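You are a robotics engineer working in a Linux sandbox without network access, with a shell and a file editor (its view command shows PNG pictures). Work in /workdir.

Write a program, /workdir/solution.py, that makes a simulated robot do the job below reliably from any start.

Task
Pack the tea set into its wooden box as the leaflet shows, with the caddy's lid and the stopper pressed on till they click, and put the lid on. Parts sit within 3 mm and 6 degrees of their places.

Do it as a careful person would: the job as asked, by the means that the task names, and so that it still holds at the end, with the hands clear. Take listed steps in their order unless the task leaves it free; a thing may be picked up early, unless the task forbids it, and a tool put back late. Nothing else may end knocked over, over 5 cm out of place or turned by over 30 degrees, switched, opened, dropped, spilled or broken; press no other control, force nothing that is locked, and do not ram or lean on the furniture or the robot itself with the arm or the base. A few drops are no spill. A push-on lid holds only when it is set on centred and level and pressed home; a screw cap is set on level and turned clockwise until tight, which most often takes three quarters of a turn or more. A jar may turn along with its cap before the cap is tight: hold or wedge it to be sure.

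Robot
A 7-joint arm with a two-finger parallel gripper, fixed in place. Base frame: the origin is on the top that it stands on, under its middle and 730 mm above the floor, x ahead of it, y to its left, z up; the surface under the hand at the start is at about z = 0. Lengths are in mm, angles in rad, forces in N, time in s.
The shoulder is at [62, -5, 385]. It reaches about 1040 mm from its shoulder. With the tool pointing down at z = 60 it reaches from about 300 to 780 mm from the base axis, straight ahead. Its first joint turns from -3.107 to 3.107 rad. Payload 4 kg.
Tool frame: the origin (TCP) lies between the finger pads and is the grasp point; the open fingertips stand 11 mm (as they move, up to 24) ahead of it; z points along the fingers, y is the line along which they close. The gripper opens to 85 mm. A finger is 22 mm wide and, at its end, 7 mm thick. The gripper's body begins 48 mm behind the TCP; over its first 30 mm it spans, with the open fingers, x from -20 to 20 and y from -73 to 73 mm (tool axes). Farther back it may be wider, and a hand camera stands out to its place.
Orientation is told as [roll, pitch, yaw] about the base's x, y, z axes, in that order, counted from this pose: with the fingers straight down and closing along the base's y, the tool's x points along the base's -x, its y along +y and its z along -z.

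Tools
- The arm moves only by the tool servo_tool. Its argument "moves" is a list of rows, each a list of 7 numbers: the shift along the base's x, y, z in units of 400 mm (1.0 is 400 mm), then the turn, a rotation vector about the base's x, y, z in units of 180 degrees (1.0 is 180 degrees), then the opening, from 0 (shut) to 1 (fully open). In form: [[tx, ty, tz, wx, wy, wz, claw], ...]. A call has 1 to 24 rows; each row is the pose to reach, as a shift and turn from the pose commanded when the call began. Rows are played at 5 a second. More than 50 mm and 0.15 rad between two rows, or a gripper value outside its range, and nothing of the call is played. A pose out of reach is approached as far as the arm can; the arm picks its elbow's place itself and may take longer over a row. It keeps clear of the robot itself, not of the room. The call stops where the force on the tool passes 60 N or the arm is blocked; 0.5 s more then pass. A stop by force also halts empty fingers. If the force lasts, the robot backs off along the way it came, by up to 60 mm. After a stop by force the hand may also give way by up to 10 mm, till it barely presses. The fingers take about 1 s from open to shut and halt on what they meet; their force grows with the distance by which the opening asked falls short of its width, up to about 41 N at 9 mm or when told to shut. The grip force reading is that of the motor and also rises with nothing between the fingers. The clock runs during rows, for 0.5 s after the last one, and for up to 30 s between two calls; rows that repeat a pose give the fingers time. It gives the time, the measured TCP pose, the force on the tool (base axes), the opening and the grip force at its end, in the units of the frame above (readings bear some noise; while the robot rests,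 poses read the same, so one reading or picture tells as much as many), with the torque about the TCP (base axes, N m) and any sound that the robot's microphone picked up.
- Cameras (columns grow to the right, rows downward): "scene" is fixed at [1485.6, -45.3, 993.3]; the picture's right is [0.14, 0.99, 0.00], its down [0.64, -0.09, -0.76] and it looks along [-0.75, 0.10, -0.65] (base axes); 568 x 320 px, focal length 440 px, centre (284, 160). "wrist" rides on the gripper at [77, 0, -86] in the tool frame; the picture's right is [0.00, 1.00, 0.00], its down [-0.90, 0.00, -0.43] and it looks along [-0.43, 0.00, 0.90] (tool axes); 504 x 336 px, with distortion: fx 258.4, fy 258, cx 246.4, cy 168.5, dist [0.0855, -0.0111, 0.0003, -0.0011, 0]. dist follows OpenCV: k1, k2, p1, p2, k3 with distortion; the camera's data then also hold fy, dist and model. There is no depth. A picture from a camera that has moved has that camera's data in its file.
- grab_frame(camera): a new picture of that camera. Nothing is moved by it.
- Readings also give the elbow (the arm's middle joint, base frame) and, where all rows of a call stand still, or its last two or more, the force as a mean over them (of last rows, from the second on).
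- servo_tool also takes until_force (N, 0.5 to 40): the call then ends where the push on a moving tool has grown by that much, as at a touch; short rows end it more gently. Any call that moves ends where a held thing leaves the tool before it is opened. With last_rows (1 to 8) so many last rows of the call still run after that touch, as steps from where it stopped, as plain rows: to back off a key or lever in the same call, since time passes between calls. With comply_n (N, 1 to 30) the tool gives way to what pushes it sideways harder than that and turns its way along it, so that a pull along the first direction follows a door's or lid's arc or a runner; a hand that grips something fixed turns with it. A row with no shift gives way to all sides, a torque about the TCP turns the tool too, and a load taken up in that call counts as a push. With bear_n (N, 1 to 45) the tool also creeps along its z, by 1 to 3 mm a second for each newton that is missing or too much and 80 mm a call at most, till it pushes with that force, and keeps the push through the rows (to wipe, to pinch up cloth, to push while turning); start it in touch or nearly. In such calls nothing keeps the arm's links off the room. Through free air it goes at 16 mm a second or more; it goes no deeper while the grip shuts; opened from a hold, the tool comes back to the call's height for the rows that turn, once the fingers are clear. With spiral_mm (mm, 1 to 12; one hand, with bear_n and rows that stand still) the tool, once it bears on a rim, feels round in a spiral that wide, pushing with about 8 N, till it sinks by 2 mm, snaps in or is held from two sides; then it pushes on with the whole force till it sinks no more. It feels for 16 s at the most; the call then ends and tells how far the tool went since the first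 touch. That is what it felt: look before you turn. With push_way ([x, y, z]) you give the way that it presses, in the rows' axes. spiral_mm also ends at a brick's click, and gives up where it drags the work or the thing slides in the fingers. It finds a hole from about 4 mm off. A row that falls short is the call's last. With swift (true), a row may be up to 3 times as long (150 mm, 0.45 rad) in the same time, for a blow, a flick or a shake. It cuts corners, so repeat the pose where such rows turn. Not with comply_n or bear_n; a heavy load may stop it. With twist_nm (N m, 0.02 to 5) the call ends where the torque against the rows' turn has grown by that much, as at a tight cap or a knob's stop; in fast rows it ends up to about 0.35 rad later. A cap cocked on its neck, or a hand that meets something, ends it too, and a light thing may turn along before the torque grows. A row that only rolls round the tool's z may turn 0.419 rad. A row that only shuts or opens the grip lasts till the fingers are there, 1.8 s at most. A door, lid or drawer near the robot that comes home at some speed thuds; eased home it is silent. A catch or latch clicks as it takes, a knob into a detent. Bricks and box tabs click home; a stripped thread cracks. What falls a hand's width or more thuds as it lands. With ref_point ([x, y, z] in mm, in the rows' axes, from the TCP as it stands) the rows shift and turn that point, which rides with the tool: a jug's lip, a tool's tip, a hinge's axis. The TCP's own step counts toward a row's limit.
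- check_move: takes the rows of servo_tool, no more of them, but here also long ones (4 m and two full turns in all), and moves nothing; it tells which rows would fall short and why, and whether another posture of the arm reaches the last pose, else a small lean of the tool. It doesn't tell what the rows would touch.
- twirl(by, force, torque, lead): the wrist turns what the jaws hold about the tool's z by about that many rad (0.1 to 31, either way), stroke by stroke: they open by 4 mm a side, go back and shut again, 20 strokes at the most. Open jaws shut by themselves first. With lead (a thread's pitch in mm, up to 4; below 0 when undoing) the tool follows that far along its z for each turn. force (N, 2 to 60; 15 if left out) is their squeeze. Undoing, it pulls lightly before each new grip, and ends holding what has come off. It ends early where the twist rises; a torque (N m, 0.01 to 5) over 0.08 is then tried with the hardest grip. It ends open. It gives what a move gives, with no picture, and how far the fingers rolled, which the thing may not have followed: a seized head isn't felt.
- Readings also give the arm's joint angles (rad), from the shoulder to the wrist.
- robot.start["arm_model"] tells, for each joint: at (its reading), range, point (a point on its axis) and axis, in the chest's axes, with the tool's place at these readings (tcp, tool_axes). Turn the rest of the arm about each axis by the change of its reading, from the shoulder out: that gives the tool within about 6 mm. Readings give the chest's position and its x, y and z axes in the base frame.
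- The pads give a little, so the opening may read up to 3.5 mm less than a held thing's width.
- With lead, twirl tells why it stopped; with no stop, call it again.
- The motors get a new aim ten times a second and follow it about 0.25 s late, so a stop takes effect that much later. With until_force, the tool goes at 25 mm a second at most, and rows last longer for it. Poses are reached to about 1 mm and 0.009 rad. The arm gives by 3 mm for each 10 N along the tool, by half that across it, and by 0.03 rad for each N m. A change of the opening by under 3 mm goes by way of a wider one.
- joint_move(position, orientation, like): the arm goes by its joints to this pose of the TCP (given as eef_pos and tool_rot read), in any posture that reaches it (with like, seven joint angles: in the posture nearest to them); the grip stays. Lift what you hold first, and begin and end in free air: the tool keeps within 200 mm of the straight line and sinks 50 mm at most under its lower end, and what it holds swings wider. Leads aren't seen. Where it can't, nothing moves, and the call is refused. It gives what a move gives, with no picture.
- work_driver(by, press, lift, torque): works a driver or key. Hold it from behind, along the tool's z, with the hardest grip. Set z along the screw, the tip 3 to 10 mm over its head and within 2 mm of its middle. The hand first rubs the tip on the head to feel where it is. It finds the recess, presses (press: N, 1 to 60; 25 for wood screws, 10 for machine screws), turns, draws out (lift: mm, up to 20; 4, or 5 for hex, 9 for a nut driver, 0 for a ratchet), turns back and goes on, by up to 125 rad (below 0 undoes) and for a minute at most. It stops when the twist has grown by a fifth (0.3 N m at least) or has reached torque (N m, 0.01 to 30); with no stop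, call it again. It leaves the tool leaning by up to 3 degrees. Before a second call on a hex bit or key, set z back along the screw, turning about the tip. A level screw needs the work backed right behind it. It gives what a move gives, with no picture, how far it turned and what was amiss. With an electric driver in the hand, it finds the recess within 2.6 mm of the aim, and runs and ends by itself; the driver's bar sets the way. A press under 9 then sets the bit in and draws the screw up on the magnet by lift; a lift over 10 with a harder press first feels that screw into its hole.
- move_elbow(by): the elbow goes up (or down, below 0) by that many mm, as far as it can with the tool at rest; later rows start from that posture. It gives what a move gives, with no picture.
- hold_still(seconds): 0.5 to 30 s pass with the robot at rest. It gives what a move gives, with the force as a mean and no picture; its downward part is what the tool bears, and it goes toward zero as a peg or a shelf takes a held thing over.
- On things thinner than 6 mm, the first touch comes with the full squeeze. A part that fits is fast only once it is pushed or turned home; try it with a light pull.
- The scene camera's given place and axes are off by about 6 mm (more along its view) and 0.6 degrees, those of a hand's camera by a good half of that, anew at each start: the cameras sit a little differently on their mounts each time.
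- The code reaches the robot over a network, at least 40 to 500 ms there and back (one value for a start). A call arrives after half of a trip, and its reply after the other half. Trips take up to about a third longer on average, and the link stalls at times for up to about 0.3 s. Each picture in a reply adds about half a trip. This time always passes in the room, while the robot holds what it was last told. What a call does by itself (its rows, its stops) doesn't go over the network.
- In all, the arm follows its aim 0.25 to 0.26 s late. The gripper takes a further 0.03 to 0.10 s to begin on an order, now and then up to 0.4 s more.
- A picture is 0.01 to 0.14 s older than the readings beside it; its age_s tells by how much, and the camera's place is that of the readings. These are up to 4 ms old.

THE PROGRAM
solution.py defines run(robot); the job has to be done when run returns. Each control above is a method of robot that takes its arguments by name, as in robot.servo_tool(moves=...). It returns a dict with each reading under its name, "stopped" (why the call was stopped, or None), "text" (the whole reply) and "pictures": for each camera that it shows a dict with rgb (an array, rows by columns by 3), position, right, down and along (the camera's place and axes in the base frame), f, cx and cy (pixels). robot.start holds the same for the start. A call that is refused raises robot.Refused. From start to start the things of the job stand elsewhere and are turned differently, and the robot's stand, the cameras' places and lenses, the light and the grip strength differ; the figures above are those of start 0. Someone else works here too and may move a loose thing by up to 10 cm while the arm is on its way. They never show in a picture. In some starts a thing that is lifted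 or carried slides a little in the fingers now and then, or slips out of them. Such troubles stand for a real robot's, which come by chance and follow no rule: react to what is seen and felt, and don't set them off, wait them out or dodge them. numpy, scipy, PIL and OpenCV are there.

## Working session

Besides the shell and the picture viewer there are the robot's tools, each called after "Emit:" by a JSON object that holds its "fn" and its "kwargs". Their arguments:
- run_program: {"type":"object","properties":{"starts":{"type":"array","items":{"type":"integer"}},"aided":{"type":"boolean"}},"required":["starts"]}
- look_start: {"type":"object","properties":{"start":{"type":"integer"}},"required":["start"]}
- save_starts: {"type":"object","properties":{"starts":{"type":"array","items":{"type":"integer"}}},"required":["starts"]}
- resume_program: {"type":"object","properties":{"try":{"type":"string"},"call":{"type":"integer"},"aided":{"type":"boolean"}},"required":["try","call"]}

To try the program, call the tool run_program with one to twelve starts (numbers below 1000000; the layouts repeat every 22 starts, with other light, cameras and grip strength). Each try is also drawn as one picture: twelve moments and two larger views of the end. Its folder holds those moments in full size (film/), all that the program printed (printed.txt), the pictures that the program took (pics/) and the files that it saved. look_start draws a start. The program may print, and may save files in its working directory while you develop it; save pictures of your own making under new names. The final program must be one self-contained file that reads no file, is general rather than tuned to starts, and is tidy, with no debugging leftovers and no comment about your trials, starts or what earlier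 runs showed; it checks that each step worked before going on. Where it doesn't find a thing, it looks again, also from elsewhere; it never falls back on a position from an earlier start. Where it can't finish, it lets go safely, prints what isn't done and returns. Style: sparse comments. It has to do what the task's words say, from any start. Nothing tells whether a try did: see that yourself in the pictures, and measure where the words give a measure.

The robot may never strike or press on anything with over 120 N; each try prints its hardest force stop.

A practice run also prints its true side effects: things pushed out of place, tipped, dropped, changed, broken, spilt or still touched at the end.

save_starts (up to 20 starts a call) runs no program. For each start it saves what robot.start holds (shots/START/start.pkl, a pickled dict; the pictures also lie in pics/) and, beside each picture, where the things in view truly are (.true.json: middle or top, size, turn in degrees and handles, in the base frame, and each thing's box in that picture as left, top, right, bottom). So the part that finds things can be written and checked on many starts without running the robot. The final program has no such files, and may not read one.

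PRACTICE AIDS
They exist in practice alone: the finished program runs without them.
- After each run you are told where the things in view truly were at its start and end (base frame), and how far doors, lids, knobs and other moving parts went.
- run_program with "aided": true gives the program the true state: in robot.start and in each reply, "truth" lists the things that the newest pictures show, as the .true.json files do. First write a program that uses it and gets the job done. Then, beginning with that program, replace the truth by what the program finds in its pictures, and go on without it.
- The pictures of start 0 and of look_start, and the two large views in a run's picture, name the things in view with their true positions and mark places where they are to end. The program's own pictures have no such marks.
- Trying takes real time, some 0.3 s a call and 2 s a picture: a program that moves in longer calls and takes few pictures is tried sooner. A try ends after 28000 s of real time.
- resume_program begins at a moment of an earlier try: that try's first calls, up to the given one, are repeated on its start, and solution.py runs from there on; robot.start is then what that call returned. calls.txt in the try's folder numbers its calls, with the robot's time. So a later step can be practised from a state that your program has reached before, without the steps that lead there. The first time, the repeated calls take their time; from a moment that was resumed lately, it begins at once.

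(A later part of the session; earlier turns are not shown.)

Emit:
{"fn": "run_program", "kwargs": {"starts": [29,42,32,25,23,30,33,38,43,40,36,22], "aided": true}}

```text
start 29: the program ran to its end; ended at 1334 s after 738 calls; force stops 0; side effects: none; picture: runs/024_start29/film.png
truly, at the start (base frame, mm): wooden tea set box middle [401.0, 119.0, 67.0], turned 134.0 degrees; black lacquer caddy middle [833.0, -145.0, 21.0], turned -114.0 degrees; blue and white napkin tube middle [596.0, 197.0, 26.0], turned 71.0 degrees; pale inner tray middle [296.0, 463.0, 17.0], turned 131.0 degrees; green sweets gourd middle [769.0, 52.0, 36.0], turned 5.0 degrees; brown whisk tube middle [646.0, 92.0, 33.0], turned -156.0 degrees; travel tea bowl middle [691.0, -101.0, 35.0], turned 135.0 degrees; small bamboo whisk middle [487.0, 372.0, 43.0], turned 94.0 degrees; bamboo tea scoop middle [574.0, -126.0, 17.0], turned 135.0 degrees; wooden box lid middle [155.0, 338.0, 21.0], turned 131.0 degrees; yellow incense case middle [543.0, 163.0, 9.0], turned 158.0 degrees; black caddy lid middle [564.0, 5.0, 14.0], turned 135.0 degrees; straw stopper middle [510.0, 273.0, 13.0], turned -45.0 degrees; red lid tray middle [221.0, 397.0, 7.0], turned 131.0 degrees
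truly, at the end (base frame, mm): wooden tea set box middle [401.0, 119.0, 67.0], turned 134.0 degrees; pale inner tray middle [401.0, 119.0, 113.0], turned 134.0 degrees; bamboo tea scoop middle [373.0, 92.0, 116.0], turned 134.0 degrees; wooden box lid middle [155.0, 338.0, 21.0], turned 131.0 degrees; yellow incense case middle [543.0, 163.0, 9.0], turned 158.0 degrees; red utensil tray middle [666.0, -34.0, 7.0], turned 135.0 degrees
[630] Trying again: the whisk tube is no longer where it was.
[952] Trying again: the hand touched something beside the incense case.
[1003] Trying again: the incense case is no longer where it was.
[1059] Trying again: the incense case is no longer where it was.
[1116] Trying again: the incense case is no longer where it was.
[1177] Trying again: the hand touched something beside the incense case.
[1224] Trying again: the hand touched something beside the incense case.
[1276] Trying again: the hand touched something beside the incense case.
[1330] Trying again: the incense case is no longer where it was.
[1330] Giving up: the incense case could not be packed.
[1334] Not done: incense case, box lid.

start 42: the program ran to its end; ended at 914 s after 621 calls; force stops 0; side effects: none; picture: runs/024_start42/film.png
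truly, at the start (base frame, mm): wooden tea set box middle [352.0, 143.0, 67.0], turned 136.0 degrees; black lacquer caddy middle [576.0, 70.0, 25.0], turned 28.0 degrees; blue and white napkin tube middle [616.0, 125.0, 30.0], turned -120.0 degrees; pale inner tray middle [277.0, 482.0, 17.0], turned 131.0 degrees; green sweets gourd middle [573.0, -35.0, 36.0], turned 159.0 degrees; brown whisk tube middle [766.0, 133.0, 29.0], turned 43.0 degrees; travel tea bowl middle [723.0, -71.0, 35.0], turned -64.0 degrees; small bamboo whisk middle [775.0, 10.0, 47.0], turned -41.0 degrees; bamboo tea scoop middle [540.0, -97.0, 17.0], turned 134.0 degrees; wooden box lid middle [135.0, 358.0, 21.0], turned 131.0 degrees; yellow incense case middle [527.0, 173.0, 9.0], turned 141.0 degrees; black caddy lid middle [499.0, 248.0, 10.0], turned -157.0 degrees; straw stopper middle [634.0, 246.0, 13.0], turned -175.0 degrees; tea set leaflet middle [336.0, -212.0, 133.0], turned 134.0 degrees; red utensil tray middle [632.0, -6.0, 7.0], turned 134.0 degrees; orange staff t-shirt middle [692.0, -431.0, 10.0], its own corners (two of the hem, then the upper outer ends) [[612.0, -574.0, 9.0], [547.0, -508.0, 8.0], [582.0, -400.0, 10.0], [723.0, -541.0, 10.0]], the middle of its top edge [562.0, -560.0, 2.0], 28% lying open
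truly, at the end (base frame, mm): wooden tea set box middle [352.0, 143.0, 67.0], turned 136.0 degrees; wooden box lid middle [352.0, 143.0, 145.0], turned 136.0 degrees
[914] The tea set is packed and the lid is on.

start 32: the program ran to its end; ended at 1080 s after 661 calls; force stops 0; side effects: none; picture: runs/024_start32/film.png
truly, at the start (base frame, mm): wooden tea set box middle [247.0, -143.0, 67.0], turned 84.0 degrees; black lacquer caddy middle [303.0, -397.0, 25.0], turned 23.0 degrees; blue and white napkin tube middle [520.0, -249.0, 26.0], turned -14.0 degrees; pale inner tray middle [432.0, 145.0, 17.0], turned 90.0 degrees; green sweets gourd middle [455.0, -632.0, 32.0], turned -98.0 degrees; brown whisk tube middle [456.0, -548.0, 33.0], turned 165.0 degrees; travel tea bowl middle [317.0, -510.0, 35.0], turned 90.0 degrees; small bamboo whisk middle [155.0, -324.0, 43.0], turned -135.0 degrees; bamboo tea scoop middle [217.0, -446.0, 17.0], turned 90.0 degrees; wooden box lid middle [244.0, 145.0, 21.0], turned 90.0 degrees; yellow incense case middle [452.0, -184.0, 9.0], turned -162.0 degrees; black caddy lid middle [297.0, -658.0, 10.0], turned 38.0 degrees; straw stopper middle [382.0, -37.0, 13.0], turned -39.0 degrees
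truly, at the end (base frame, mm): wooden tea set box middle [247.0, -143.0, 67.0], turned 84.0 degrees; wooden box lid middle [247.0, -142.0, 145.0], turned -96.0 degrees; tea set leaflet middle [-9.0, -377.0, 133.0], turned 90.0 degrees
truly, parts that move: red gift box inner wall turns from 90 (shut) to 0 (open) degrees: 0 at the start, 0 to 0 on the way, 0 at the end
[1080] The tea set is packed and the lid is on.

start 25: the program ran to its end; ended at 1467 s after 750 calls; force stops 0; side effects: none; picture: runs/024_start25/film.png
truly, at the start (base frame, mm): wooden tea set box middle [298.0, 160.0, 67.0], turned 139.0 degrees; black lacquer caddy middle [589.0, 78.0, 25.0], turned 21.0 degrees; blue and white napkin tube middle [740.0, 91.0, 26.0], turned 75.0 degrees; pale inner tray middle [188.0, 515.0, 17.0], turned 131.0 degrees; green sweets gourd middle [498.0, 209.0, 32.0], turned -41.0 degrees; brown whisk tube middle [726.0, 2.0, 33.0], turned -161.0 degrees; travel tea bowl middle [592.0, -82.0, 35.0], turned 136.0 degrees; small bamboo whisk middle [522.0, 30.0, 47.0], turned 108.0 degrees; bamboo tea scoop middle [476.0, -108.0, 17.0], turned 136.0 degrees; wooden box lid middle [47.0, 390.0, 21.0], turned 131.0 degrees; yellow incense case middle [452.0, 280.0, 9.0], turned -106.0 degrees; black caddy lid middle [441.0, 4.0, 14.0], turned -63.0 degrees; straw stopper middle [383.0, -43.0, 13.0], turned 41.0 degrees; red lid tray middle [113.0, 449.0, 7.0], turned 131.0 degrees
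truly, at the end (base frame, mm): wooden tea set box middle [298.0, 160.0, 67.0], turned 139.0 degrees; wooden box lid middle [297.0, 160.0, 145.0], turned 139.0 degrees; red utensil tray middle [566.0, -15.0, 7.0], turned 136.0 degrees
[658] Trying again: the hand touched something beside the stopper.
[1467] The tea set is packed and the lid is on.

start 23: the program ran to its end; ended at 1014 s after 687 calls; force stops 0; side effects: none; picture: runs/024_start23/film.png
truly, at the start (base frame, mm): wooden tea set box middle [392.0, 115.0, 67.0], turned 130.0 degrees; black lacquer caddy middle [613.0, -44.0, 25.0], turned 135.0 degrees; blue and white napkin tube middle [758.0, 161.0, 26.0], turned -131.0 degrees; pale inner tray middle [295.0, 454.0, 17.0], turned 132.0 degrees; green sweets gourd middle [485.0, 361.0, 32.0], turned 39.0 degrees; brown whisk tube middle [631.0, 86.0, 33.0], turned 110.0 degrees; travel tea bowl middle [831.0, -102.0, 33.0], turned -141.0 degrees; small bamboo whisk middle [692.0, -67.0, 47.0], turned 65.0 degrees; bamboo tea scoop middle [574.0, -126.0, 17.0], turned 135.0 degrees; wooden box lid middle [156.0, 328.0, 21.0], turned 132.0 degrees; yellow incense case middle [574.0, 183.0, 9.0], turned 124.0 degrees; black caddy lid middle [563.0, 5.0, 14.0], turned 135.0 degrees; straw stopper middle [701.0, 132.0, 13.0], turned 141.0 degrees; red lid tray middle [221.0, 387.0, 7.0], turned 132.0 degrees
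truly, at the end (base frame, mm): wooden tea set box middle [392.0, 115.0, 67.0], turned 130.0 degrees; wooden box lid middle [392.0, 114.0, 145.0], turned 130.0 degrees; red utensil tray middle [666.0, -34.0, 7.0], turned 135.0 degrees
[1014] The tea set is packed and the lid is on.

start 30: the program ran to its end; ended at 899 s after 641 calls; force stops 0; side effects: none; picture: runs/024_start30/film.png
truly, at the start (base frame, mm): wooden tea set box middle [332.0, 181.0, 67.0], turned 133.0 degrees; black lacquer caddy middle [648.0, 185.0, 25.0], turned -7.0 degrees; blue and white napkin tube middle [762.0, 84.0, 30.0], turned 173.0 degrees; pale inner tray middle [241.0, 535.0, 17.0], turned 135.0 degrees; green sweets gourd middle [438.0, 339.0, 32.0], turned -130.0 degrees; brown whisk tube middle [632.0, -25.0, 33.0], turned 3.0 degrees; travel tea bowl middle [791.0, -91.0, 31.0], turned -17.0 degrees; small bamboo whisk middle [529.0, 329.0, 43.0], turned -17.0 degrees; bamboo tea scoop middle [504.0, -55.0, 17.0], turned 135.0 degrees; wooden box lid middle [109.0, 402.0, 21.0], turned 135.0 degrees; yellow incense case middle [582.0, 105.0, 13.0], turned 75.0 degrees; black caddy lid middle [547.0, 21.0, 14.0], turned 111.0 degrees; straw stopper middle [460.0, 422.0, 13.0], turned 155.0 degrees; red utensil tray middle [595.0, 37.0, 7.0], turned 135.0 degrees; tea set leaflet middle [331.0, -201.0, 133.0], turned 135.0 degrees
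truly, at the end (base frame, mm): wooden tea set box middle [332.0, 181.0, 67.0], turned 133.0 degrees; wooden box lid middle [332.0, 181.0, 145.0], turned 133.0 degrees; red utensil tray middle [595.0, 37.0, 7.0], turned 135.0 degrees
truly, parts that move: red gift box inner wall turns from 90 (shut) to 0 (open) degrees: 0 at the start, 0 to 0 on the way, 0 at the end
[899] The tea set is packed and the lid is on.

start 33: the program ran to its end; ended at 1282 s after 676 calls; force stops 0; side effects: none; picture: runs/024_start33/film.png
truly, at the start (base frame, mm): wooden tea set box middle [373.0, 154.0, 67.0], turned 144.0 degrees; black lacquer caddy middle [737.0, -134.0, 21.0], turned 93.0 degrees; blue and white napkin tube middle [708.0, 53.0, 30.0], turned 104.0 degrees; pale inner tray middle [258.0, 492.0, 17.0], turned 128.0 degrees; green sweets gourd middle [566.0, 207.0, 32.0], turned -35.0 degrees; brown whisk tube middle [788.0, 4.0, 33.0], turned 17.0 degrees; travel tea bowl middle [656.0, -66.0, 35.0], turned 135.0 degrees; small bamboo whisk middle [535.0, 325.0, 43.0], turned 160.0 degrees; bamboo tea scoop middle [539.0, -91.0, 17.0], turned 135.0 degrees; wooden box lid middle [110.0, 375.0, 21.0], turned 128.0 degrees; yellow incense case middle [591.0, 288.0, 9.0], turned -92.0 degrees; black caddy lid middle [589.0, 33.0, 14.0], turned -106.0 degrees; straw stopper middle [414.0, 356.0, 13.0], turned -15.0 degrees; red utensil tray middle [631.0, 2.0, 7.0], turned 135.0 degrees; tea set leaflet middle [349.0, -226.0, 133.0], turned 140.0 degrees
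truly, at the end (base frame, mm): wooden tea set box middle [373.0, 154.0, 67.0], turned 144.0 degrees; wooden box lid middle [373.0, 155.0, 145.0], turned 145.0 degrees; red utensil tray middle [631.0, 2.0, 7.0], turned 135.0 degrees
[346] Trying again: the caddy lid is no longer where it was.
[1282] The tea set is packed and the lid is on.

start 38: the program ran to its end; ended at 995 s after 629 calls; force stops 0; side effects: none; picture: runs/024_start38/film.png
truly, at the start (base frame, mm): wooden tea set box middle [333.0, 115.0, 67.0], turned 136.0 degrees; black lacquer caddy middle [495.0, -37.0, 25.0], turned 168.0 degrees; blue and white napkin tube middle [402.0, -103.0, 26.0], turned 119.0 degrees; pale inner tray middle [222.0, 474.0, 17.0], turned 136.0 degrees; green sweets gourd middle [686.0, 61.0, 36.0], turned 138.0 degrees; brown whisk tube middle [741.0, -128.0, 29.0], turned -110.0 degrees; travel tea bowl middle [620.0, -101.0, 35.0], turned 135.0 degrees; small bamboo whisk middle [500.0, 148.0, 43.0], turned 132.0 degrees; bamboo tea scoop middle [504.0, -126.0, 17.0], turned 135.0 degrees; wooden box lid middle [92.0, 338.0, 21.0], turned 136.0 degrees; yellow incense case middle [468.0, 311.0, 9.0], turned 179.0 degrees; black caddy lid middle [542.0, 62.0, 14.0], turned -111.0 degrees; straw stopper middle [502.0, 213.0, 13.0], turned -55.0 degrees; red utensil tray middle [595.0, -34.0, 7.0], turned 135.0 degrees; tea set leaflet middle [296.0, -242.0, 133.0], turned 148.0 degrees
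truly, at the end (base frame, mm): wooden tea set box middle [333.0, 115.0, 67.0], turned 136.0 degrees; wooden box lid middle [333.0, 115.0, 145.0], turned 136.0 degrees; red utensil tray middle [595.0, -34.0, 7.0], turned 135.0 degrees
[995] The tea set is packed and the lid is on.

start 43: the program ran to its end; ended at 850 s after 616 calls; force stops 0; side effects: none; picture: runs/024_start43/film.png
truly, at the start (base frame, mm): wooden tea set box middle [425.0, 72.0, 67.0], turned 130.0 degrees; black lacquer caddy middle [586.0, 253.0, 21.0], turned -129.0 degrees; blue and white napkin tube middle [738.0, 22.0, 30.0], turned -85.0 degrees; pale inner tray middle [342.0, 414.0, 17.0], turned 127.0 degrees; green sweets gourd middle [506.0, 290.0, 32.0], turned 106.0 degrees; brown whisk tube middle [848.0, -155.0, 29.0], turned 40.0 degrees; travel tea bowl middle [726.0, -136.0, 35.0], turned 135.0 degrees; small bamboo whisk middle [634.0, 192.0, 43.0], turned 178.0 degrees; bamboo tea scoop middle [610.0, -162.0, 17.0], turned 135.0 degrees; wooden box lid middle [191.0, 302.0, 21.0], turned 127.0 degrees; yellow incense case middle [561.0, 170.0, 9.0], turned -40.0 degrees; black caddy lid middle [599.0, -30.0, 14.0], turned 135.0 degrees; straw stopper middle [863.0, -52.0, 17.0], turned 161.0 degrees; red lid tray middle [261.0, 355.0, 7.0], turned 127.0 degrees
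truly, at the end (base frame, mm): wooden tea set box middle [425.0, 72.0, 67.0], turned 130.0 degrees; wooden box lid middle [424.0, 71.0, 145.0], turned 130.0 degrees; red utensil tray middle [701.0, -69.0, 7.0], turned 135.0 degrees; tea set leaflet middle [403.0, -269.0, 133.0], turned 145.0 degrees
[850] The tea set is packed and the lid is on.

start 40: the program ran to its end; ended at 1318 s after 692 calls; force stops 0; side effects: none; picture: runs/024_start40/film.png
truly, at the start (base frame, mm): wooden tea set box middle [328.0, 172.0, 67.0], turned 137.0 degrees; black lacquer caddy middle [510.0, 42.0, 25.0], turned -14.0 degrees; blue and white napkin tube middle [679.0, 129.0, 30.0], turned 30.0 degrees; pale inner tray middle [223.0, 541.0, 17.0], turned 136.0 degrees; green sweets gourd middle [453.0, 255.0, 32.0], turned -134.0 degrees; brown whisk tube middle [727.0, -119.0, 29.0], turned 74.0 degrees; travel tea bowl middle [620.0, -30.0, 35.0], turned 135.0 degrees; small bamboo whisk middle [487.0, 321.0, 43.0], turned 31.0 degrees; bamboo tea scoop middle [504.0, -55.0, 17.0], turned 135.0 degrees; wooden box lid middle [93.0, 406.0, 21.0], turned 136.0 degrees; yellow incense case middle [548.0, 249.0, 9.0], turned 135.0 degrees; black caddy lid middle [384.0, 370.0, 10.0], turned 8.0 degrees; straw stopper middle [713.0, 185.0, 13.0], turned -55.0 degrees; red utensil tray middle [595.0, 37.0, 7.0], turned 135.0 degrees; tea set leaflet middle [316.0, -185.0, 133.0], turned 131.0 degrees
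truly, at the end (base frame, mm): wooden tea set box middle [328.0, 172.0, 67.0], turned 137.0 degrees; wooden box lid middle [328.0, 171.0, 145.0], turned 138.0 degrees; red utensil tray middle [595.0, 37.0, 7.0], turned 135.0 degrees
[1204] Trying again: a move was cut short (stopped in row 10: the held thing left the tool; the commanded pose is now the measured one).
[1317] The tea set is packed and the lid is on.

start 36: the program ran to its end; ended at 1460 s after 1098 calls; force stops 0; side effects: none; picture: runs/024_start36/film.png
truly, at the start (base frame, mm): wooden tea set box middle [402.0, 217.0, 67.0], turned -136.0 degrees; black lacquer caddy middle [277.0, 69.0, 21.0], turned -129.0 degrees; blue and white napkin tube middle [782.0, -85.0, 26.0], turned 36.0 degrees; pale inner tray middle [276.0, 492.0, 17.0], turned 133.0 degrees; green sweets gourd middle [459.0, 401.0, 32.0], turned 24.0 degrees; brown whisk tube middle [715.0, 109.0, 33.0], turned 76.0 degrees; travel tea bowl middle [661.0, -78.0, 35.0], turned 137.0 degrees; small bamboo whisk middle [716.0, -7.0, 47.0], turned 166.0 degrees; bamboo tea scoop middle [545.0, -107.0, 17.0], turned 137.0 degrees; wooden box lid middle [137.0, 365.0, 21.0], turned 133.0 degrees; yellow incense case middle [612.0, 43.0, 13.0], turned 163.0 degrees; black caddy lid middle [509.0, 14.0, 14.0], turned 104.0 degrees; straw stopper middle [609.0, 229.0, 13.0], turned -121.0 degrees; red utensil tray middle [634.0, -12.0, 7.0], turned 137.0 degrees; tea set leaflet middle [320.0, -200.0, 133.0], turned 136.0 degrees
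truly, at the end (base frame, mm): wooden tea set box middle [402.0, 217.0, 67.0], turned -136.0 degrees; black lacquer caddy middle [439.0, 252.0, 42.0], turned 164.0 degrees; blue and white napkin tube middle [419.0, 171.0, 34.0], turned 40.0 degrees; pale inner tray middle [276.0, 492.0, 17.0], turned 133.0 degrees; green sweets gourd middle [377.0, 138.0, 40.0], turned -18.0 degrees; brown whisk tube middle [715.0, 109.0, 33.0], turned 76.0 degrees; travel tea bowl middle [439.0, 254.0, 39.0], turned 125.0 degrees; small bamboo whisk middle [716.0, -7.0, 47.0], turned 166.0 degrees; bamboo tea scoop middle [545.0, -107.0, 17.0], turned 137.0 degrees; wooden box lid middle [137.0, 365.0, 21.0], turned 133.0 degrees; yellow incense case middle [612.0, 43.0, 13.0], turned 163.0 degrees; black caddy lid middle [439.0, 252.0, 65.0], turned 167.0 degrees; straw stopper middle [377.0, 140.0, 83.0], turned 63.0 degrees; tea set leaflet middle [320.0, -200.0, 133.0], turned 136.0 degrees; red utensil tray middle [634.0, -12.0, 7.0], turned 137.0 degrees; red lid tray middle [202.0, 425.0, 7.0], turned 133.0 degrees
[156] Trying again: the bowl is no longer where it was.
[589] Trying again: the stopper does not click home.
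[698] Trying again: the stopper does not click home.
[894] Trying again: the stopper does not go into its place.
[1011] Trying again: the stopper does not click home.
[1121] Trying again: the stopper does not click home.
[1232] Trying again: the stopper does not click home.
[1350] Trying again: the stopper does not click home.
[1458] Trying again: the stopper does not click home.
[1458] Giving up: the stopper could not be packed.
[1460] Not done: stopper, whisk tube, whisk, inner tray, scoop, incense case, box lid.

start 22: the program ran to its end; ended at 1029 s after 611 calls; force stops 0; side effects: none; picture: runs/024_start22/film.png
truly, at the start (base frame, mm): wooden tea set box middle [388.0, 100.0, 67.0], turned -60.0 degrees; black lacquer caddy middle [578.0, -80.0, 25.0], turned 135.0 degrees; blue and white napkin tube middle [607.0, 173.0, 26.0], turned -136.0 degrees; pale inner tray middle [275.0, 420.0, 17.0], turned 130.0 degrees; green sweets gourd middle [696.0, -45.0, 36.0], turned -116.0 degrees; brown whisk tube middle [734.0, -238.0, 29.0], turned -55.0 degrees; travel tea bowl middle [656.0, -136.0, 35.0], turned 135.0 degrees; small bamboo whisk middle [767.0, -9.0, 47.0], turned -46.0 degrees; bamboo tea scoop middle [539.0, -161.0, 17.0], turned 135.0 degrees; wooden box lid middle [131.0, 298.0, 21.0], turned 130.0 degrees; yellow incense case middle [501.0, 291.0, 9.0], turned -38.0 degrees; black caddy lid middle [682.0, 62.0, 14.0], turned 75.0 degrees; straw stopper middle [772.0, 76.0, 13.0], turned 152.0 degrees; red lid tray middle [198.0, 355.0, 7.0], turned 130.0 degrees
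truly, at the end (base frame, mm): wooden tea set box middle [388.0, 100.0, 67.0], turned -60.0 degrees; wooden box lid middle [387.0, 100.0, 145.0], turned 120.0 degrees; red utensil tray middle [631.0, -69.0, 7.0], turned 135.0 degrees
[1028] The tea set is packed and the lid is on.
```

```bash
cd /workdir; cat tmp/lg.sh; sh tmp/lg.sh 024_start29 900 1340 | cut -c1-200 | head -150
```

```text
# usage: lg.sh RUNDIR from to   (times)
sed -e 's/np.float64//g' runs/$1/log.txt | awk -v a=${2:-0} -v b=${3:-99999} '{t=substr($1,2)+0; if (t>=a && t<=b) print}' | grep -v "    near" | sed -e 's/  */ /g' | cut -c1-150
[900 #523] watch [-0.16 -0.21 0.93] 0.48 0.72 0.89 7.8
[900 #523] truth-est [0.64 0.98 0.84] tilt 0 0.1
[909 #530] touch [0. 0.] [-0.95 -0.64 -0.31 0.08 0.01 0.04] False
[913 #532] route 0.0 17 [ 0.61 0.44 0.33 2.26 -0.14 0.43 -0.98] [ 0.76 0.34 0. 2. 0.46 1.06 -2.33]
[920 #537] route 0.0 27 [ 1.2 0.37 0.58 2.01 0.26 0.99 -2.09] [0.28 0.3 0. 1.95 0. 0.89 0. ]
[925 #540] track box [ 0.08 0.18 0. -0.08] 0.98
[925 #540] track scoop [-1.76 -1.11 0. -0.28] 0.79
[925 #540] truth-est [0.69 1.33 0.53] tilt 0 0.1
[925 #540] loosened scoop [372.31 90.68 110.97] 0.79 [372.51 90.67 111.53] 0.83 0.78
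[925 #540] placed scoop [-1.28 -1.23 0. -0. 0. -0.06] False
[925 #540] route 0.0 15 [ 0.34 0.3 0.07 1.94 -0.03 0.9 0.04] [ 0.32 0.66 0. 1.82 0. 0.46 -0. ]
[928 #543] route 0.0 24 [ 0.35 0.66 0.04 1.81 -0.06 0.47 0.06] [0.4 0.75 0. 1.6 0. 0.79 1.5 ]
[933 #546] track incense case [ 0.38 0.46 -0. -0. ] 0.93
[933 #546] truth-est [0.21 0.45 0.5 ] tilt 0 0.0
[933 #546] loosened incense case [542.79 162.56 -0. ] 0.93 [542.75 162.45 -0.49] 0.16 0.93
[933 #546] grip incense case -2.6 7 [40. 24.55 5. ]
[941 #547] route 0.0 21 [ 0.16 0.8 -0.4 1.58 0.39 0.84 1.18] [ 0.31 0.81 0. 1.72 -0.07 0.53 0.45]
[945 #550] seen [ 0.13 -0.12 0. ] 0.85
[949 #552] seen [-0.08 -0.05 0. ] 0.95
[952 #554] PRINT Trying again: the hand touched something beside the incense case.
[952 #554] route 0.0 19 [ 0.25 0.93 -0.08 1.72 0.08 0.42 0.32] [0.34 0.4 0. 1.78 0. 0.97 0. ]
[957 #558] route 0.0 30 [ 0.31 0.4 -0.02 1.77 0.01 0.97 0.01] [-0.62 0.48 0. 2.16 -0.82 1.09 2.63]
[964 #562] track box [ 0. -0.3 0. -0.01] 0.97
[964 #562] track box [-0. 0. 0. -0.01] 0.97
[964 #562] route 0.0 29 [-0.93 0.52 -0.41 2.15 -0.68 0.95 2.45] [ 0.33 0.66 0. 1.81 0. 0.47 -0. ]
[971 #566] route 0.0 24 [ 0.46 0.67 0.22 1.82 -0.3 0.48 0.28] [0.4 0.75 0. 1.6 0. 0.79 1.5 ]
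[976 #569] track incense case [ 0.08 -0.01 -0. -0. ] 0.93
[976 #569] truth-est [0.12 0.45 0.5 ] tilt 0 0.0
[976 #569] loosened incense case [542.88 162.56 -0. ] 0.93 [542.83 162.48 -0.27] 0.23 0.93
[976 #569] placed incense case [ 114.58 16.79 -104.04 -0.06 0.1 -134.32] False
[976 #569] grip incense case -3.05 7 [-130. 24.53 10. ]
[983 #570] route 0.0 52 [ 0.27 0.76 -0.2 1.59 0.19 0.8 1.35] [ 0.37 0.92 0. 1.46 0.1 0.92 -2.71]
[998 #577] seen [-0.4 -0.24 -0. ] 0.89
[1003 #580] seen [-0.39 -0.14 -0. ] 0.27
[1003 #580] PRINT Trying again: the incense case is no longer where it was.
[1003 #580] route 0.0 39 [ 0.57 1.03 0.35 1.47 -0.29 0.85 -2.42] [0.34 0.4 0. 1.78 0. 0.97 0. ]
[1014 #585] route 0.0 30 [ 0.09 0.42 -0.33 1.76 0.16 0.98 -0.15] [-0.63 0.48 0. 2.16 -0.82 1.09 2.63]
[1021 #589] track box [-0.05 0.07 0. 0.01] 0.98
[1021 #589] track box [ 0.01 0.01 0. -0. ] 0.98
[1021 #589] route 0.0 29 [-0.94 0.52 -0.42 2.15 -0.68 0.95 2.45] [ 0.33 0.66 0. 1.81 0. 0.47 -0. ]
[1028 #593] route 0.0 24 [ 0.47 0.67 0.22 1.82 -0.29 0.49 0.27] [0.4 0.75 0. 1.6 0. 0.79 1.5 ]
[1033 #596] track incense case [-0.22 -0.14 -0. -0. ] 0.94
[1033 #596] truth-est [0.33 0.59 0.5 ] tilt 0 0.0
[1033 #596] loosened incense case [542.67 162.42 -0. ] 0.94 [542.48 161.95 -0.94] 1.55 0.94
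[1033 #596] placed incense case [ 114.44 16.58 -104.05 -0.05 0.12 -134.32] False
[1033 #596] grip incense case -2.77 7 [-130. 24.54 10. ]
[1039 #597] route 0.0 52 [ 0.27 0.76 -0.2 1.6 0.19 0.8 1.34] [ 0.37 0.92 0. 1.46 0.1 0.92 -2.71]
[1055 #604] seen [-0.22 -0.12 -0. ] 0.9
[1059 #607] seen [-0.43 -0.22 -0. ] 0.29
[1059 #607] PRINT Trying again: the incense case is no longer where it was.
[1059 #607] route 0.0 39 [ 0.57 1.03 0.35 1.46 -0.29 0.85 -2.41] [0.34 0.4 0. 1.78 0. 0.97 0. ]
[1070 #612] route 0.0 30 [ 0.08 0.43 -0.35 1.76 0.17 0.98 -0.17] [-0.63 0.48 0. 2.16 -0.82 1.09 2.63]
[1078 #616] track box [ 0.1 0.11 0. -0. ] 0.96
[1078 #616] track box [ 0.03 0.02 0. -0. ] 0.96
[1078 #616] route 0.0 29 [-0.95 0.53 -0.43 2.15 -0.67 0.95 2.44] [0.33 0.66 0. 1.81 0. 0.47 0. ]
[1084 #620] route 0.0 24 [ 0.44 0.66 0.18 1.82 -0.26 0.48 0.23] [0.4 0.75 0. 1.6 0. 0.79 1.5 ]
[1090 #623] track incense case [ 0.14 0.07 -0. -0. ] 0.93
[1090 #623] truth-est [0.19 0.51 0.5 ] tilt 0 0.0
[1090 #623] loosened incense case [542.8 162.5 -0. ] 0.93 [542.73 162.22 -0.83] 0.67 0.94
[1090 #623] placed incense case [ 114.45 16.54 -104.05 -0.04 0.13 -134.32] False
[1090 #623] grip incense case -2.75 7 [-130. 24.53 10. ]
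[1098 #624] route 0.0 52 [ 0.25 0.77 -0.24 1.59 0.22 0.81 1.31] [ 0.37 0.92 0. 1.46 0.1 0.92 -2.71]
[1113 #631] seen [-0.59 -0.29 -0. ] 0.87
[1116 #633] seen [-0.7 -0.46 -0. ] 0.23
[1116 #633] PRINT Trying again: the incense case is no longer where it was.
[1116 #633] route 0.0 39 [ 0.5 1.02 0.22 1.46 -0.14 0.83 -2.54] [0.34 0.4 0. 1.78 0. 0.97 0. ]
[1127 #638] route 0.31 30 [-0.05 0.46 -0.55 1.76 0.28 1. -0.27] [-0.63 0.48 0. 2.16 -0.82 1.09 2.63]
[1136 #642] track box [-0.06 -0.08 0. 0.02] 0.97
[1136 #642] track box [-0. -0. 0. -0.01] 0.97
[1136 #642] route 0.0 29 [-0.78 0.48 -0.2 2.16 -0.76 1.02 2.55] [0.33 0.66 0. 1.81 0. 0.47 0. ]
[1142 #646] route 0.0 24 [ 0.58 0.68 0.38 1.82 -0.48 0.52 0.43] [0.4 0.75 0. 1.6 0. 0.79 1.5 ]
[1147 #649] track incense case [ 0. -0.03 -0. -0. ] 0.94
[1147 #649] truth-est [0.19 0.53 0.5 ] tilt 0 0.0
[1147 #649] loosened incense case [542.8 162.47 -0. ] 0.94 [542.82 162.42 -0.11] 0.17 0.94
[1147 #649] placed incense case [ 114.53 16.59 -104.06 -0.03 0.14 -134.33] False
[1147 #649] grip incense case -2.85 7 [-130. 24.54 10. ]
[1154 #650] route 0.0 52 [ 0.38 0.75 -0.03 1.6 0.03 0.79 1.48] [ 0.37 0.92 0. 1.46 0.1 0.92 -2.71]
[1170 #657] seen [-0.46 -0.18 -0. ] 0.87
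[1173 #659] seen [-0.68 -0.13 0. ] 0.35
[1177 #661] PRINT Trying again: the hand touched something beside the incense case.
[1177 #661] route 0.0 40 [ 0.56 1.08 0.34 1.45 -0.3 0.81 -2.42] [0.34 0.4 0. 1.78 0. 0.97 0. ]
[1188 #666] route 0.0 30 [ 0.09 0.43 -0.33 1.76 0.16 0.98 -0.16] [-0.63 0.48 0. 2.16 -0.82 1.09 2.63]
[1196 #670] track box [ 0.08 -0.03 -0. -0. ] 0.97
[1196 #670] track box [-0. -0.01 -0. 0.01] 0.97
[1196 #670] route 0.0 29 [-0.88 0.5 -0.35 2.15 -0.71 0.97 2.48] [ 0.33 0.66 0. 1.81 0. 0.47 -0. ]
[1203 #674] route 0.0 24 [ 0.51 0.67 0.28 1.81 -0.39 0.5 0.35] [0.4 0.75 0. 1.6 0. 0.79 1.5 ]
[1208 #677] track incense case [-0.07 0.15 -0. -0. ] 0.92
[1208 #677] truth-est [0.26 0.39 0.5 ] tilt 0 0.0
[1208 #677] loosened incense case [542.73 162.63 -0. ] 0.92 [542.64 162.49 -0.39] 0.47 0.91
[1208 #677] placed incense case [ 114.4 16.79 -104.07 -0.02 0.15 -134.33] False
[1208 #677] grip incense case -6.13 7 [70. 24.55 5. ]
[1215 #678] route 0.0 16 [ 0.33 0.76 -0.12 1.6 0.12 0.8 1.4 ] [ 0.28 0.82 0. 1.69 -0.13 0.58 1.04]
[1218 #681] seen [-0.08 -0.02 0. ] 0.84
[1221 #683] seen [ 0.07 -0.14 0. ] 0.97
[1224 #685] PRINT Trying again: the hand touched something beside the incense case.
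[1224 #685] route 0.0 21 [ 0.27 0.93 -0.01 1.68 -0.12 0.48 1.03] [0.34 0.4 0. 1.78 0. 0.97 0. ]
[1230 #689] route 0.0 30 [ 0.54 0.4 0.28 1.79 -0.13 0.97 0.14] [-0.63 0.48 0. 2.16 -0.82 1.09 2.63]
[1237 #693] track box [-0.12 -0.08 0. -0.01] 0.97
[1237 #693] track box [-0.04 -0.03 -0. 0. ] 0.97
[1237 #693] route 0.0 29 [-0.85 0.5 -0.3 2.15 -0.73 0.99 2.51] [0.33 0.66 0. 1.81 0. 0.47 0. ]
[1244 #697] route 0.0 24 [ 0.53 0.67 0.31 1.82 -0.42 0.5 0.37] [0.4 0.75 0. 1.6 0. 0.79 1.5 ]
[1248 #700] track incense case [ 0.08 -0.36 -0. -0. ] 0.92
[1248 #700] truth-est [0.19 0.73 0.5 ] tilt 0 0.0
[1248 #700] loosened incense case [542.81 162.25 -0. ] 0.93 [542.65 162.01 -0.46] 1.14 0.94
[1248 #700] placed incense case [ 114.66 16.55 -104.07 -0.01 0.16 -134.32] False
[1248 #700] grip incense case -5.85 7 [-90. 24.53 15. ]
[1255 #701] route 0.0 48 [ 0.33 0.76 -0.1 1.59 0.09 0.8 1.43] [ 0.46 0.91 0. 1.52 0.31 0.86 -2.25]
[1267 #706] seen [-0.35 -0.31 -0. ] 0.89
[1271 #709] seen [-0.37 -0.13 0. ] 0.87
[1276 #711] PRINT Trying again: the hand touched something beside the incense case.
[1276 #711] route 0.0 34 [ 0.64 1.07 0.33 1.51 -0.09 0.71 -1.97] [0.34 0.4 0. 1.78 0. 0.97 0. ]
[1285 #716] route 0.0 30 [ 0.15 0.41 -0.26 1.77 0.13 0.97 -0.13] [-0.63 0.48 0. 2.16 -0.82 1.09 2.63]
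[1293 #720] track box [ 0.1 0.1 0. -0.02] 0.97
[1293 #720] track box [ 0.07 0.07 0. -0.02] 0.98
[1293 #720] route 0.0 29 [-0.84 0.49 -0.28 2.16 -0.74 0.99 2.52] [ 0.32 0.66 0. 1.81 0. 0.47 -0. ]
[1300 #724] route 0.0 24 [ 0.56 0.68 0.35 1.81 -0.45 0.52 0.39] [0.4 0.75 0. 1.6 0. 0.79 1.5 ]
[1304 #727] track incense case [ 0. 0.24 -0. -0. ] 0.92
[1304 #727] truth-est [0.18 0.51 0.5 ] tilt 0 0.0
[1304 #727] loosened incense case [542.82 162.5 -0. ] 0.91 [542.74 162.31 -0.49] 0.57 0.94
[1304 #727] placed incense case [ 114.5 16.66 -104.08 -0.01 0.17 -134.28] False
[1304 #727] grip incense case -6.42 4 [-130. 24.49 10. ]
[1311 #728] route 0.0 52 [ 0.37 0.75 -0.04 1.61 0.04 0.78 1.46] [ 0.37 0.92 0. 1.46 0.1 0.92 -2.71]
[1326 #734] seen [-0.32 -0.16 -0. ] 0.89
[1330 #737] seen [-0.57 -0.15 -0. ] 0.35
[1330 #737] PRINT Trying again: the incense case is no longer where it was.
[1330 #737] PRINT Giving up: the incense case could not be packed.
[1334 #738] PRINT Not done: incense case, box lid.
[1334 #738] cpu 163.01 lowest elbow 451.7
```

```bash
cd /workdir && sh tmp/lg.sh 024_start36 330 800 | cut -c1-200 | head -170
```

```text
[330 #217] watch [ 0.06 -0.02 -0.1 ] 0.03 0.93 0.93 52.1
[330 #217] truth-est [-0.63 0.35 0.49] tilt 0 0.1
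[330 #217] box [-0.3 0.02 -0. ] 0.97
[335 #220] watch [ 0.18 -0.06 -0.17] 0.06 0.88 0.93 52.1
[335 #220] truth-est [-0.44 -0.42 -0.56] tilt 0 0.1
[342 #227] touch [0. 0.] [0.2 0.14 1.53 0.27 0.1 0.24] False
[343 #228] push 4.53 [-0.6 -0.1 3.8] False
[344 #229] push 4.53 [-1.5 -0.8 6.7] False
[345 #230] push 4.43 [-0.1 0.6 7.4] False
[346 #231] HEARD ['heard: snap']
[346 #231] push 3.43 [-1.1 -0.3 10.3] True
[347 #232] push 3.33 [-0.9 -2.4 12.5] True
[352 #236] route 0.0 13 [ 0.7 0.69 0.15 2. -0.33 0.29 0.3 ] [ 0.59 0.43 0. 2.35 -0. -0.09 0. ]
[356 #240] route 0.0 16 [ 0.52 0.44 -0.08 2.35 -0.35 -0.11 0.36] [0.59 0.64 0. 1.69 0. 0.81 0. ]
[358 #243] track box [ 0.18 0.03 -0. 0.01] 1.0
[358 #243] track caddy lid [-0.79 -1.54 -0. 0. ] 0.88
[358 #243] truth-est [-0.23 1.04 -0.13] tilt 0 0.0
[358 #243] loosened caddy lid [438.22 250.96 54.98] 0.88 [438.16 250.69 54.54] 1.59 0.9
[358 #243] placed caddy lid [-0.76 -1.13 -0. -0. -0. 0. ] True
[358 #243] route 0.0 27 [ 0.75 0.65 0.25 1.69 -0.2 0.83 0.18] [-0.12 0.86 0. 1.41 0. 0.42 -0. ]
[362 #246] route 0.0 15 [ 0.03 0.86 0.27 1.42 -0.45 0.46 0.35] [-0.12 0.83 0. 1.95 0. -0.44 0. ]
[364 #249] track napkin tube [-0.1 0.11 0. -0. ] 0.78
[364 #249] truth-est [ 0.04 1.05 -0. ] tilt 0 0.0
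[364 #249] loosened napkin tube [781.96 -86.05 0. ] 0.78 [784.28 -87.86 0.63] 4.07 0.79
[364 #249] grip napkin tube 3.13 7 [-10. -6.29 30.01]
[368 #250] route 0.0 16 [-0.32 0.86 -0.29 1.94 -0.34 -0.47 0.47] [-0.1 0.97 0. 1.39 0.14 0.26 -0.2 ]
[371 #253] seen [-0.54 0.02 -0. ] 0.95
[375 #257] seen [-0.27 -0.13 -0. ] 0.87
[382 #263] gripped 30.2 31.6 [-0.07 -0.4 0. ]
[383 #265] watch [-0.6 0.23 0.63] 0.25 0.82 0.76 30.2
[383 #265] truth-est [0.42 0.94 0.21] tilt 0 0.2
[383 #265] route 0.0 44 [-0.01 1.09 0.17 1.38 -0.52 0.18 0.36] [ 0.76 0.4 0. 2.39 -1.57 -0.39 0.77]
[393 #269] watch [ 0.36 -0.02 -0.58] 0.08 0.87 0.76 30.2
[393 #269] truth-est [ 0.57 0.19 -0.43] tilt 0 0.4
[393 #269] box [ 0.29 0.24 -0.01] 1.0
[400 #272] watch [ 0.04 -0.06 -0.32] 0.18 0.86 0.76 30.2
[400 #272] truth-est [ 0.58 0.1 -0.24] tilt 0 0.4
[404 #275] touch [0. 0.] [ 0.26 -0.83 0.18 0.05 -0.06 -0.07] False
[407 #277] route 0.0 11 [ 0.98 0.79 0.31 2.44 -0.46 -0.44 -0.45] [ 0.77 0.43 0. 2.42 -1.52 -0.33 0.72]
[414 #282] route 0.0 48 [ 1.18 0.46 0.55 2.44 -1.42 -0.08 0.64] [0.45 0.57 0. 1.87 0. 0.7 0. ]
[421 #286] track box [-0.17 -0.4 -0. -0.04] 0.91
[421 #286] track napkin tube [0.83 0.06 0. 0. ] 0.85
[421 #286] truth-est [-0.24 0.58 0.02] tilt 0 0.0
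[421 #286] loosened napkin tube [418.23 170.42 7.98] 0.85 [416.68 169.99 9.3 ] 2.2 0.88
[421 #286] placed napkin tube [ 0.83 0.06 0. -0. 0. 0. ] False
[421 #286] route 0.0 21 [ 0.8 0.61 0.51 1.87 -0.42 0.76 0.4 ] [ 0.59 0.68 0. 1.92 -1.01 0.35 1.65]
[425 #289] route 0.0 19 [ 0.44 0.7 -0.22 1.9 -0.61 0.27 1.3 ] [0.79 0.89 0. 1.27 0. 0.98 0. ]
[428 #293] track gourd [ 0.72 0.5 0. -0. ] 0.93
[428 #293] truth-est [0.3 0.32 0.4 ] tilt 0 0.0
[428 #293] loosened gourd [458.7 400.68 0. ] 0.93 [458.92 400.63 0.44] 0.22 0.95
[428 #293] grip gourd 7.36 7 [-50. -96.34 30. ]
[432 #294] route 0.23 28 [ 0.99 0.92 0.41 1.27 -0.38 1.03 0.26] [ 1.06 1.01 0. 1.24 0.54 1.15 -2.22]
[439 #298] seen [-0.2 -0.41 0. ] 0.97
[442 #300] seen [-0.45 -0.29 0. ] 0.9
[447 #304] gripped 30.9 32.0 [-0.12 -0.1 0. ]
[448 #306] watch [-0.05 -0.02 0.07] 0.02 0.96 0.95 30.9
[448 #306] truth-est [0.43 0.46 0.29] tilt 0 0.1
[448 #306] route 0.0 28 [ 1.1 1.12 0.1 1.23 0.47 1.03 -2.22] [ 0.73 0.61 0. 1.82 0.37 1.14 -2.65]
[452 #309] watch [ 0.2 -0.02 -0.21] 0.04 0.94 0.95 30.9
[452 #309] truth-est [-0.07 0.95 -0.68] tilt 0 0.2
[452 #309] box [ 0.04 -0.08 0.1 ] 1.0
[459 #312] watch [ 0.18 -0.01 -0.26] 0.02 0.89 0.95 30.9
[459 #312] truth-est [-0.01 1.26 0.42] tilt 0 0.2
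[466 #319] touch [0. 0.] [-1.22 0.21 -0.23 0.03 0.12 -0.03] False
[469 #321] route 0.0 36 [ 0.89 0.84 0.24 1.86 0.23 0.86 -2.57] [ 0.41 0.41 0. 2.36 0. 0.17 -0. ]
[478 #326] route 0.0 24 [ 0.12 0.44 -0.36 2.35 0.74 0.23 -0.72] [0.49 0.48 0. 2.17 0. 0.5 1.5 ]
[484 #330] track box [ 0.36 0.03 -0. -0.13] 0.84
[484 #330] track gourd [-1.21 0.26 0. 0. ] 0.84
[484 #330] truth-est [-0.08 0.67 0.4 ] tilt 0 0.0
[484 #330] loosened gourd [374.06 138.33 8. ] 0.84 [374.04 138.19 8.21] 0.19 0.85
[484 #330] placed gourd [-1.21 0.26 0. -0. 0. 0. ] False
[484 #330] route 0.0 33 [ 0.19 0.52 -0.39 2.15 0.37 0.54 1.13] [ 0.58 0.73 0. 1.82 0.89 0.37 -1.51]
[493 #335] route 0.0 19 [ 0.86 0.76 0.44 1.83 -0.03 0.25 -0.69] [0.4 0.98 0. 1.09 0. 1.07 0. ]
[495 #338] track stopper [ 1.13 0.43 -0. 0. ] 0.79
[495 #338] truth-est [ 0.38 -0.01 0.65] tilt 180 0.0
[495 #338] route 0.0 12 [ 0.37 0.99 -0.05 1.06 0.04 1.1 -0.02] [0.4 1.19 0. 0.97 0. 1.19 0. ]
[498 #341] route 0.0 32 [ 0.38 1.2 -0.04 0.94 0.04 1.2 -0.02] [0.38 1.06 0. 1.28 0. 0.81 1.59]
[504 #345] route 0.0 43 [ 0.23 1.09 -0.28 1.25 0.33 0.85 1.37] [ 0.31 1.13 0. 1.12 -0.19 1.02 -0.85]
[512 #349] stances [0.47, 0.46, 0.77]
[512 #349] loosened stopper [609.63 228.91 -0.16] 0.47 [607.73 228.19 -3.46] 4.17 0.8
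[512 #349] loosened stopper [618.39 219.82 9.43] 0.46 [618.76 219.72 8.85] 86.53 0.41
[512 #349] loosened stopper [608.99 228.68 24.69] 0.77 [609.13 228.79 24.65] 177.57 0.78
[512 #349] truth-est [0.49 0.36 4.14] tilt 180 4.2
[512 #349] grip stopper 1.11 7 [ 89.94 -86.37 23.15]
[520 #350] route 0.0 37 [ 0.41 0.99 0.22 1.09 -0.38 1.21 -0.76] [ 0.19 0.99 0. 1.35 -0.55 0.86 1.74]
[528 #355] seen [ 0.06 -0.5 -0. ] 0.84
[531 #358] seen [-0.08 0.58 -0. ] 0.81
[537 #363] gripped 18.9 32.0 [ 0.07 -0. 0. ]
[538 #365] watch [-0.06 0.16 0.03] 0.16 0.84 0.86 18.9
[538 #365] truth-est [0.63 0.03 3.65] tilt 177 4.2
[538 #365] route 0.44 44 [ 0.07 1.12 -0.2 1.35 -0.35 0.7 1.66] [ 0.73 0.59 0. 1.96 0.43 0.93 -2.55]
[549 #370] watch [0.07 0.14 0.04] 0.16 0.97 0.86 18.9
[549 #370] truth-est [-0.14 0.32 4.33] tilt 178 0.5
[549 #370] box [-0.49 -0.09 0.09] 1.0
[554 #373] watch [ 0.36 0.08 -0.31] 0.13 0.83 0.86 18.9
[554 #373] truth-est [0.45 0.61 4.23] tilt 178 0.5
[558 #376] touch [0. 0.] [-0.55 -0.85 4.12 0.11 -0.06 -0.11] False
[559 #377] push 6.92 [0. 0.3 3.8] False
[560 #378] push 6.82 [-0.1 1.1 5.2] False
[561 #379] push 6.72 [ 0.2 -0.3 8.3] False
[562 #380] push 5.82 [-0.3 1.2 11.1] False
[563 #381] push 5.72 [-0.7 1. 15.8] False
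[564 #382] push 5.12 [-0.7 0. 17.6] False
[565 #383] push 3.82 [-0.6 0.8 19.8] False
[566 #384] push 3.02 [-1.6 0.5 20.9] False
[567 #385] push 1.92 [-1.8 -0.6 22.9] False
[568 #386] push 1.42 [-1. -0.2 24.8] False
[569 #387] push 1.52 [-2. 0.3 28.6] False
[580 #396] push 11.97 [ 0. -0.8 4.5] False
[581 #397] push 11.67 [-0.6 -1.1 7.7] False
[582 #398] push 11.47 [ 0.3 0.8 10. ] False
[583 #399] push 11.37 [-0.9 0.2 13. ] False
[584 #400] push 11.17 [-0.8 1.3 15. ] False
[585 #401] push 10.97 [-0.5 -0.7 18. ] False
[586 #402] push 10.87 [-0.5 -0.7 23.7] False
[587 #403] push 10.67 [-0.1 -0.8 29.1] False
[589 #405] PRINT Trying again: the stopper does not click home.
[589 #405] route 0.0 30 [ 1. 0.69 0.4 1.98 0.15 0.77 -2.28] [0.57 0.28 0. 1.96 0. 0.71 0. ]
[598 #410] route 0.17 24 [ 0.28 0.31 -0.36 1.94 0.18 0.72 -0.17] [-0.3 0.51 0. 2.08 -0.87 1.08 2.55]
[605 #414] track box [-0.22 0.16 -0. 0.02] 1.0
[605 #414] track box [ 0.01 0. -0. -0. ] 1.0
[605 #414] route 0.0 24 [-0.46 0.52 -0.22 2.08 -0.8 1. 2.47] [ 0.42 0.33 0. 2.35 0. 0.26 -0. ]
[609 #417] route 0.0 24 [ 0.93 0.38 0.65 2.36 -0.74 0.35 0.77] [0.48 0.42 0. 2.15 0. 0.58 1.51]
[613 #420] track stopper [ 1.84 -0.57 -0. 0. ] 0.69
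[613 #420] truth-est [-1.04 1.48 7.65] tilt 174 0.0
[613 #420] route 0.0 24 [ 0.73 0.43 0.34 2.15 -0.26 0.59 1.78] [0.41 0.62 0. 1.86 0. 0.86 0. ]
[619 #424] route 0.0 22 [ 0.68 0.65 0.39 1.86 -0.27 0.9 0.27] [0.68 0.5 0. 2.13 0.35 0.59 1. ]
[623 #427] route 0.0 40 [0.76 0.51 0.11 2.13 0.27 0.58 1.09] [ 0.37 0.46 0. 2.16 0. 0.53 -1.53]
[633 #432] stances [0.58, 0.5, 0.58]
[633 #432] loosened stopper [374.07 139.73 63.21] 0.58 [374.58 137.23 66.82] 5.55 0.92
[633 #432] loosened stopper [382.54 125.25 72.44] 0.5 [379.85 131.14 84.34] 93.32 0.54
[633 #432] loosened stopper [374.74 138.7 87.83] 0.58 [375.34 138.93 95.79] 177.7 0.83
[633 #432] truth-est [0.09 0.62 3.89] tilt 174 5.6
[633 #432] placed stopper [ -0.15 -0.85 3.83 -0.71 7.05 136.15] False
[633 #432] grip stopper 0.21 7 [-90.07 -86.26 30.37]
[639 #433] route 0.0 18 [ 0.73 0.49 0.49 2.16 -0.41 0.59 -1.1 ] [ 0.75 0.68 0. 1.88 0.43 1.02 -2.62]
[643 #437] seen [-0.28 -0. -0. ] 0.84
[647 #441] seen [ 0.48 0.25 -0. ] 0.96
[651 #444] gripped 18.9 31.7 [-0.13 -0. 0. ]
[652 #446] watch [ 0.36 0.15 -0.23] 0.2 0.93 0.9 18.9
[652 #446] truth-est [0.4 0.94 2.99] tilt 174 5.6
[652 #446] route 0.0 12 [ 0.94 0.84 0.29 1.89 0.23 0.82 -2.45] [ 0.72 0.59 0. 1.96 0.43 0.92 -2.55]
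[654 #449] watch [ 0.61 0.18 -0.41] 0.28 0.93 0.9 18.9
[654 #449] truth-est [-0.11 1.03 3.51] tilt 179 0.1
[654 #449] box [ 0.44 -0.32 -0.04] 1.0
[659 #452] watch [ 0.61 0.22 -0.49] 0.27 0.96 0.9 18.9
[659 #452] truth-est [-0.09 0.81 3.56] tilt 179 0.2
[666 #459] touch [0. 0.] [ 0.34 0.22 4.2 -0.01 0.11 0.19] False
[667 #460] push 7.1 [ 0.3 -1. 2. ] False
[668 #461] push 6.7 [ 0. -0.7 7.9] False
[669 #462] push 6.5 [-1.8 -1. 10.2] False
[670 #463] push 6.4 [-1. -0.7 12.3] False
[671 #464] push 6.3 [-0.3 -0.4 15.6] False
[672 #465] push 5.3 [-3.1 -0.2 19.3] False
[673 #466] push 4.3 [-1.4 -1.6 20.1] False
[674 #467] push 3.4 [-1.7 -1.5 22.9] False
[675 #468] push 2.4 [-1.3 -1.1 23. ] False
[676 #469] push 2.1 [-2.1 0. 27.7] False
[689 #480] push 12.12 [ 0.3 -0.4 5.3] False
[690 #481] push 11.82 [-1.2 -0.7 7.5] False
[691 #482] push 11.72 [-1. -0.7 10. ] False
[692 #483] push 11.52 [-1.6 -1.7 12.7] False
[693 #484] push 11.32 [-1.1 -0.5 17.8] False
[694 #485] push 11.12 [-0.2 -1. 20.3] False
[695 #486] push 10.92 [-1.6 -1.3 23.6] False
[696 #487] push 10.82 [-1.3 -0.7 28.3] False
[698 #489] PRINT Trying again: the stopper does not click home.
[698 #489] route 0.0 30 [ 0.93 0.67 0.31 1.98 0.23 0.78 -2.35] [0.56 0.28 0. 1.96 0. 0.71 0. ]
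[707 #494] route 0.38 24 [ 0.18 0.32 -0.49 1.94 0.25 0.73 -0.24] [-0.3 0.51 0. 2.08 -0.87 1.08 2.55]
[714 #498] track box [-0.2 0.32 -0. 0.04] 1.0
```

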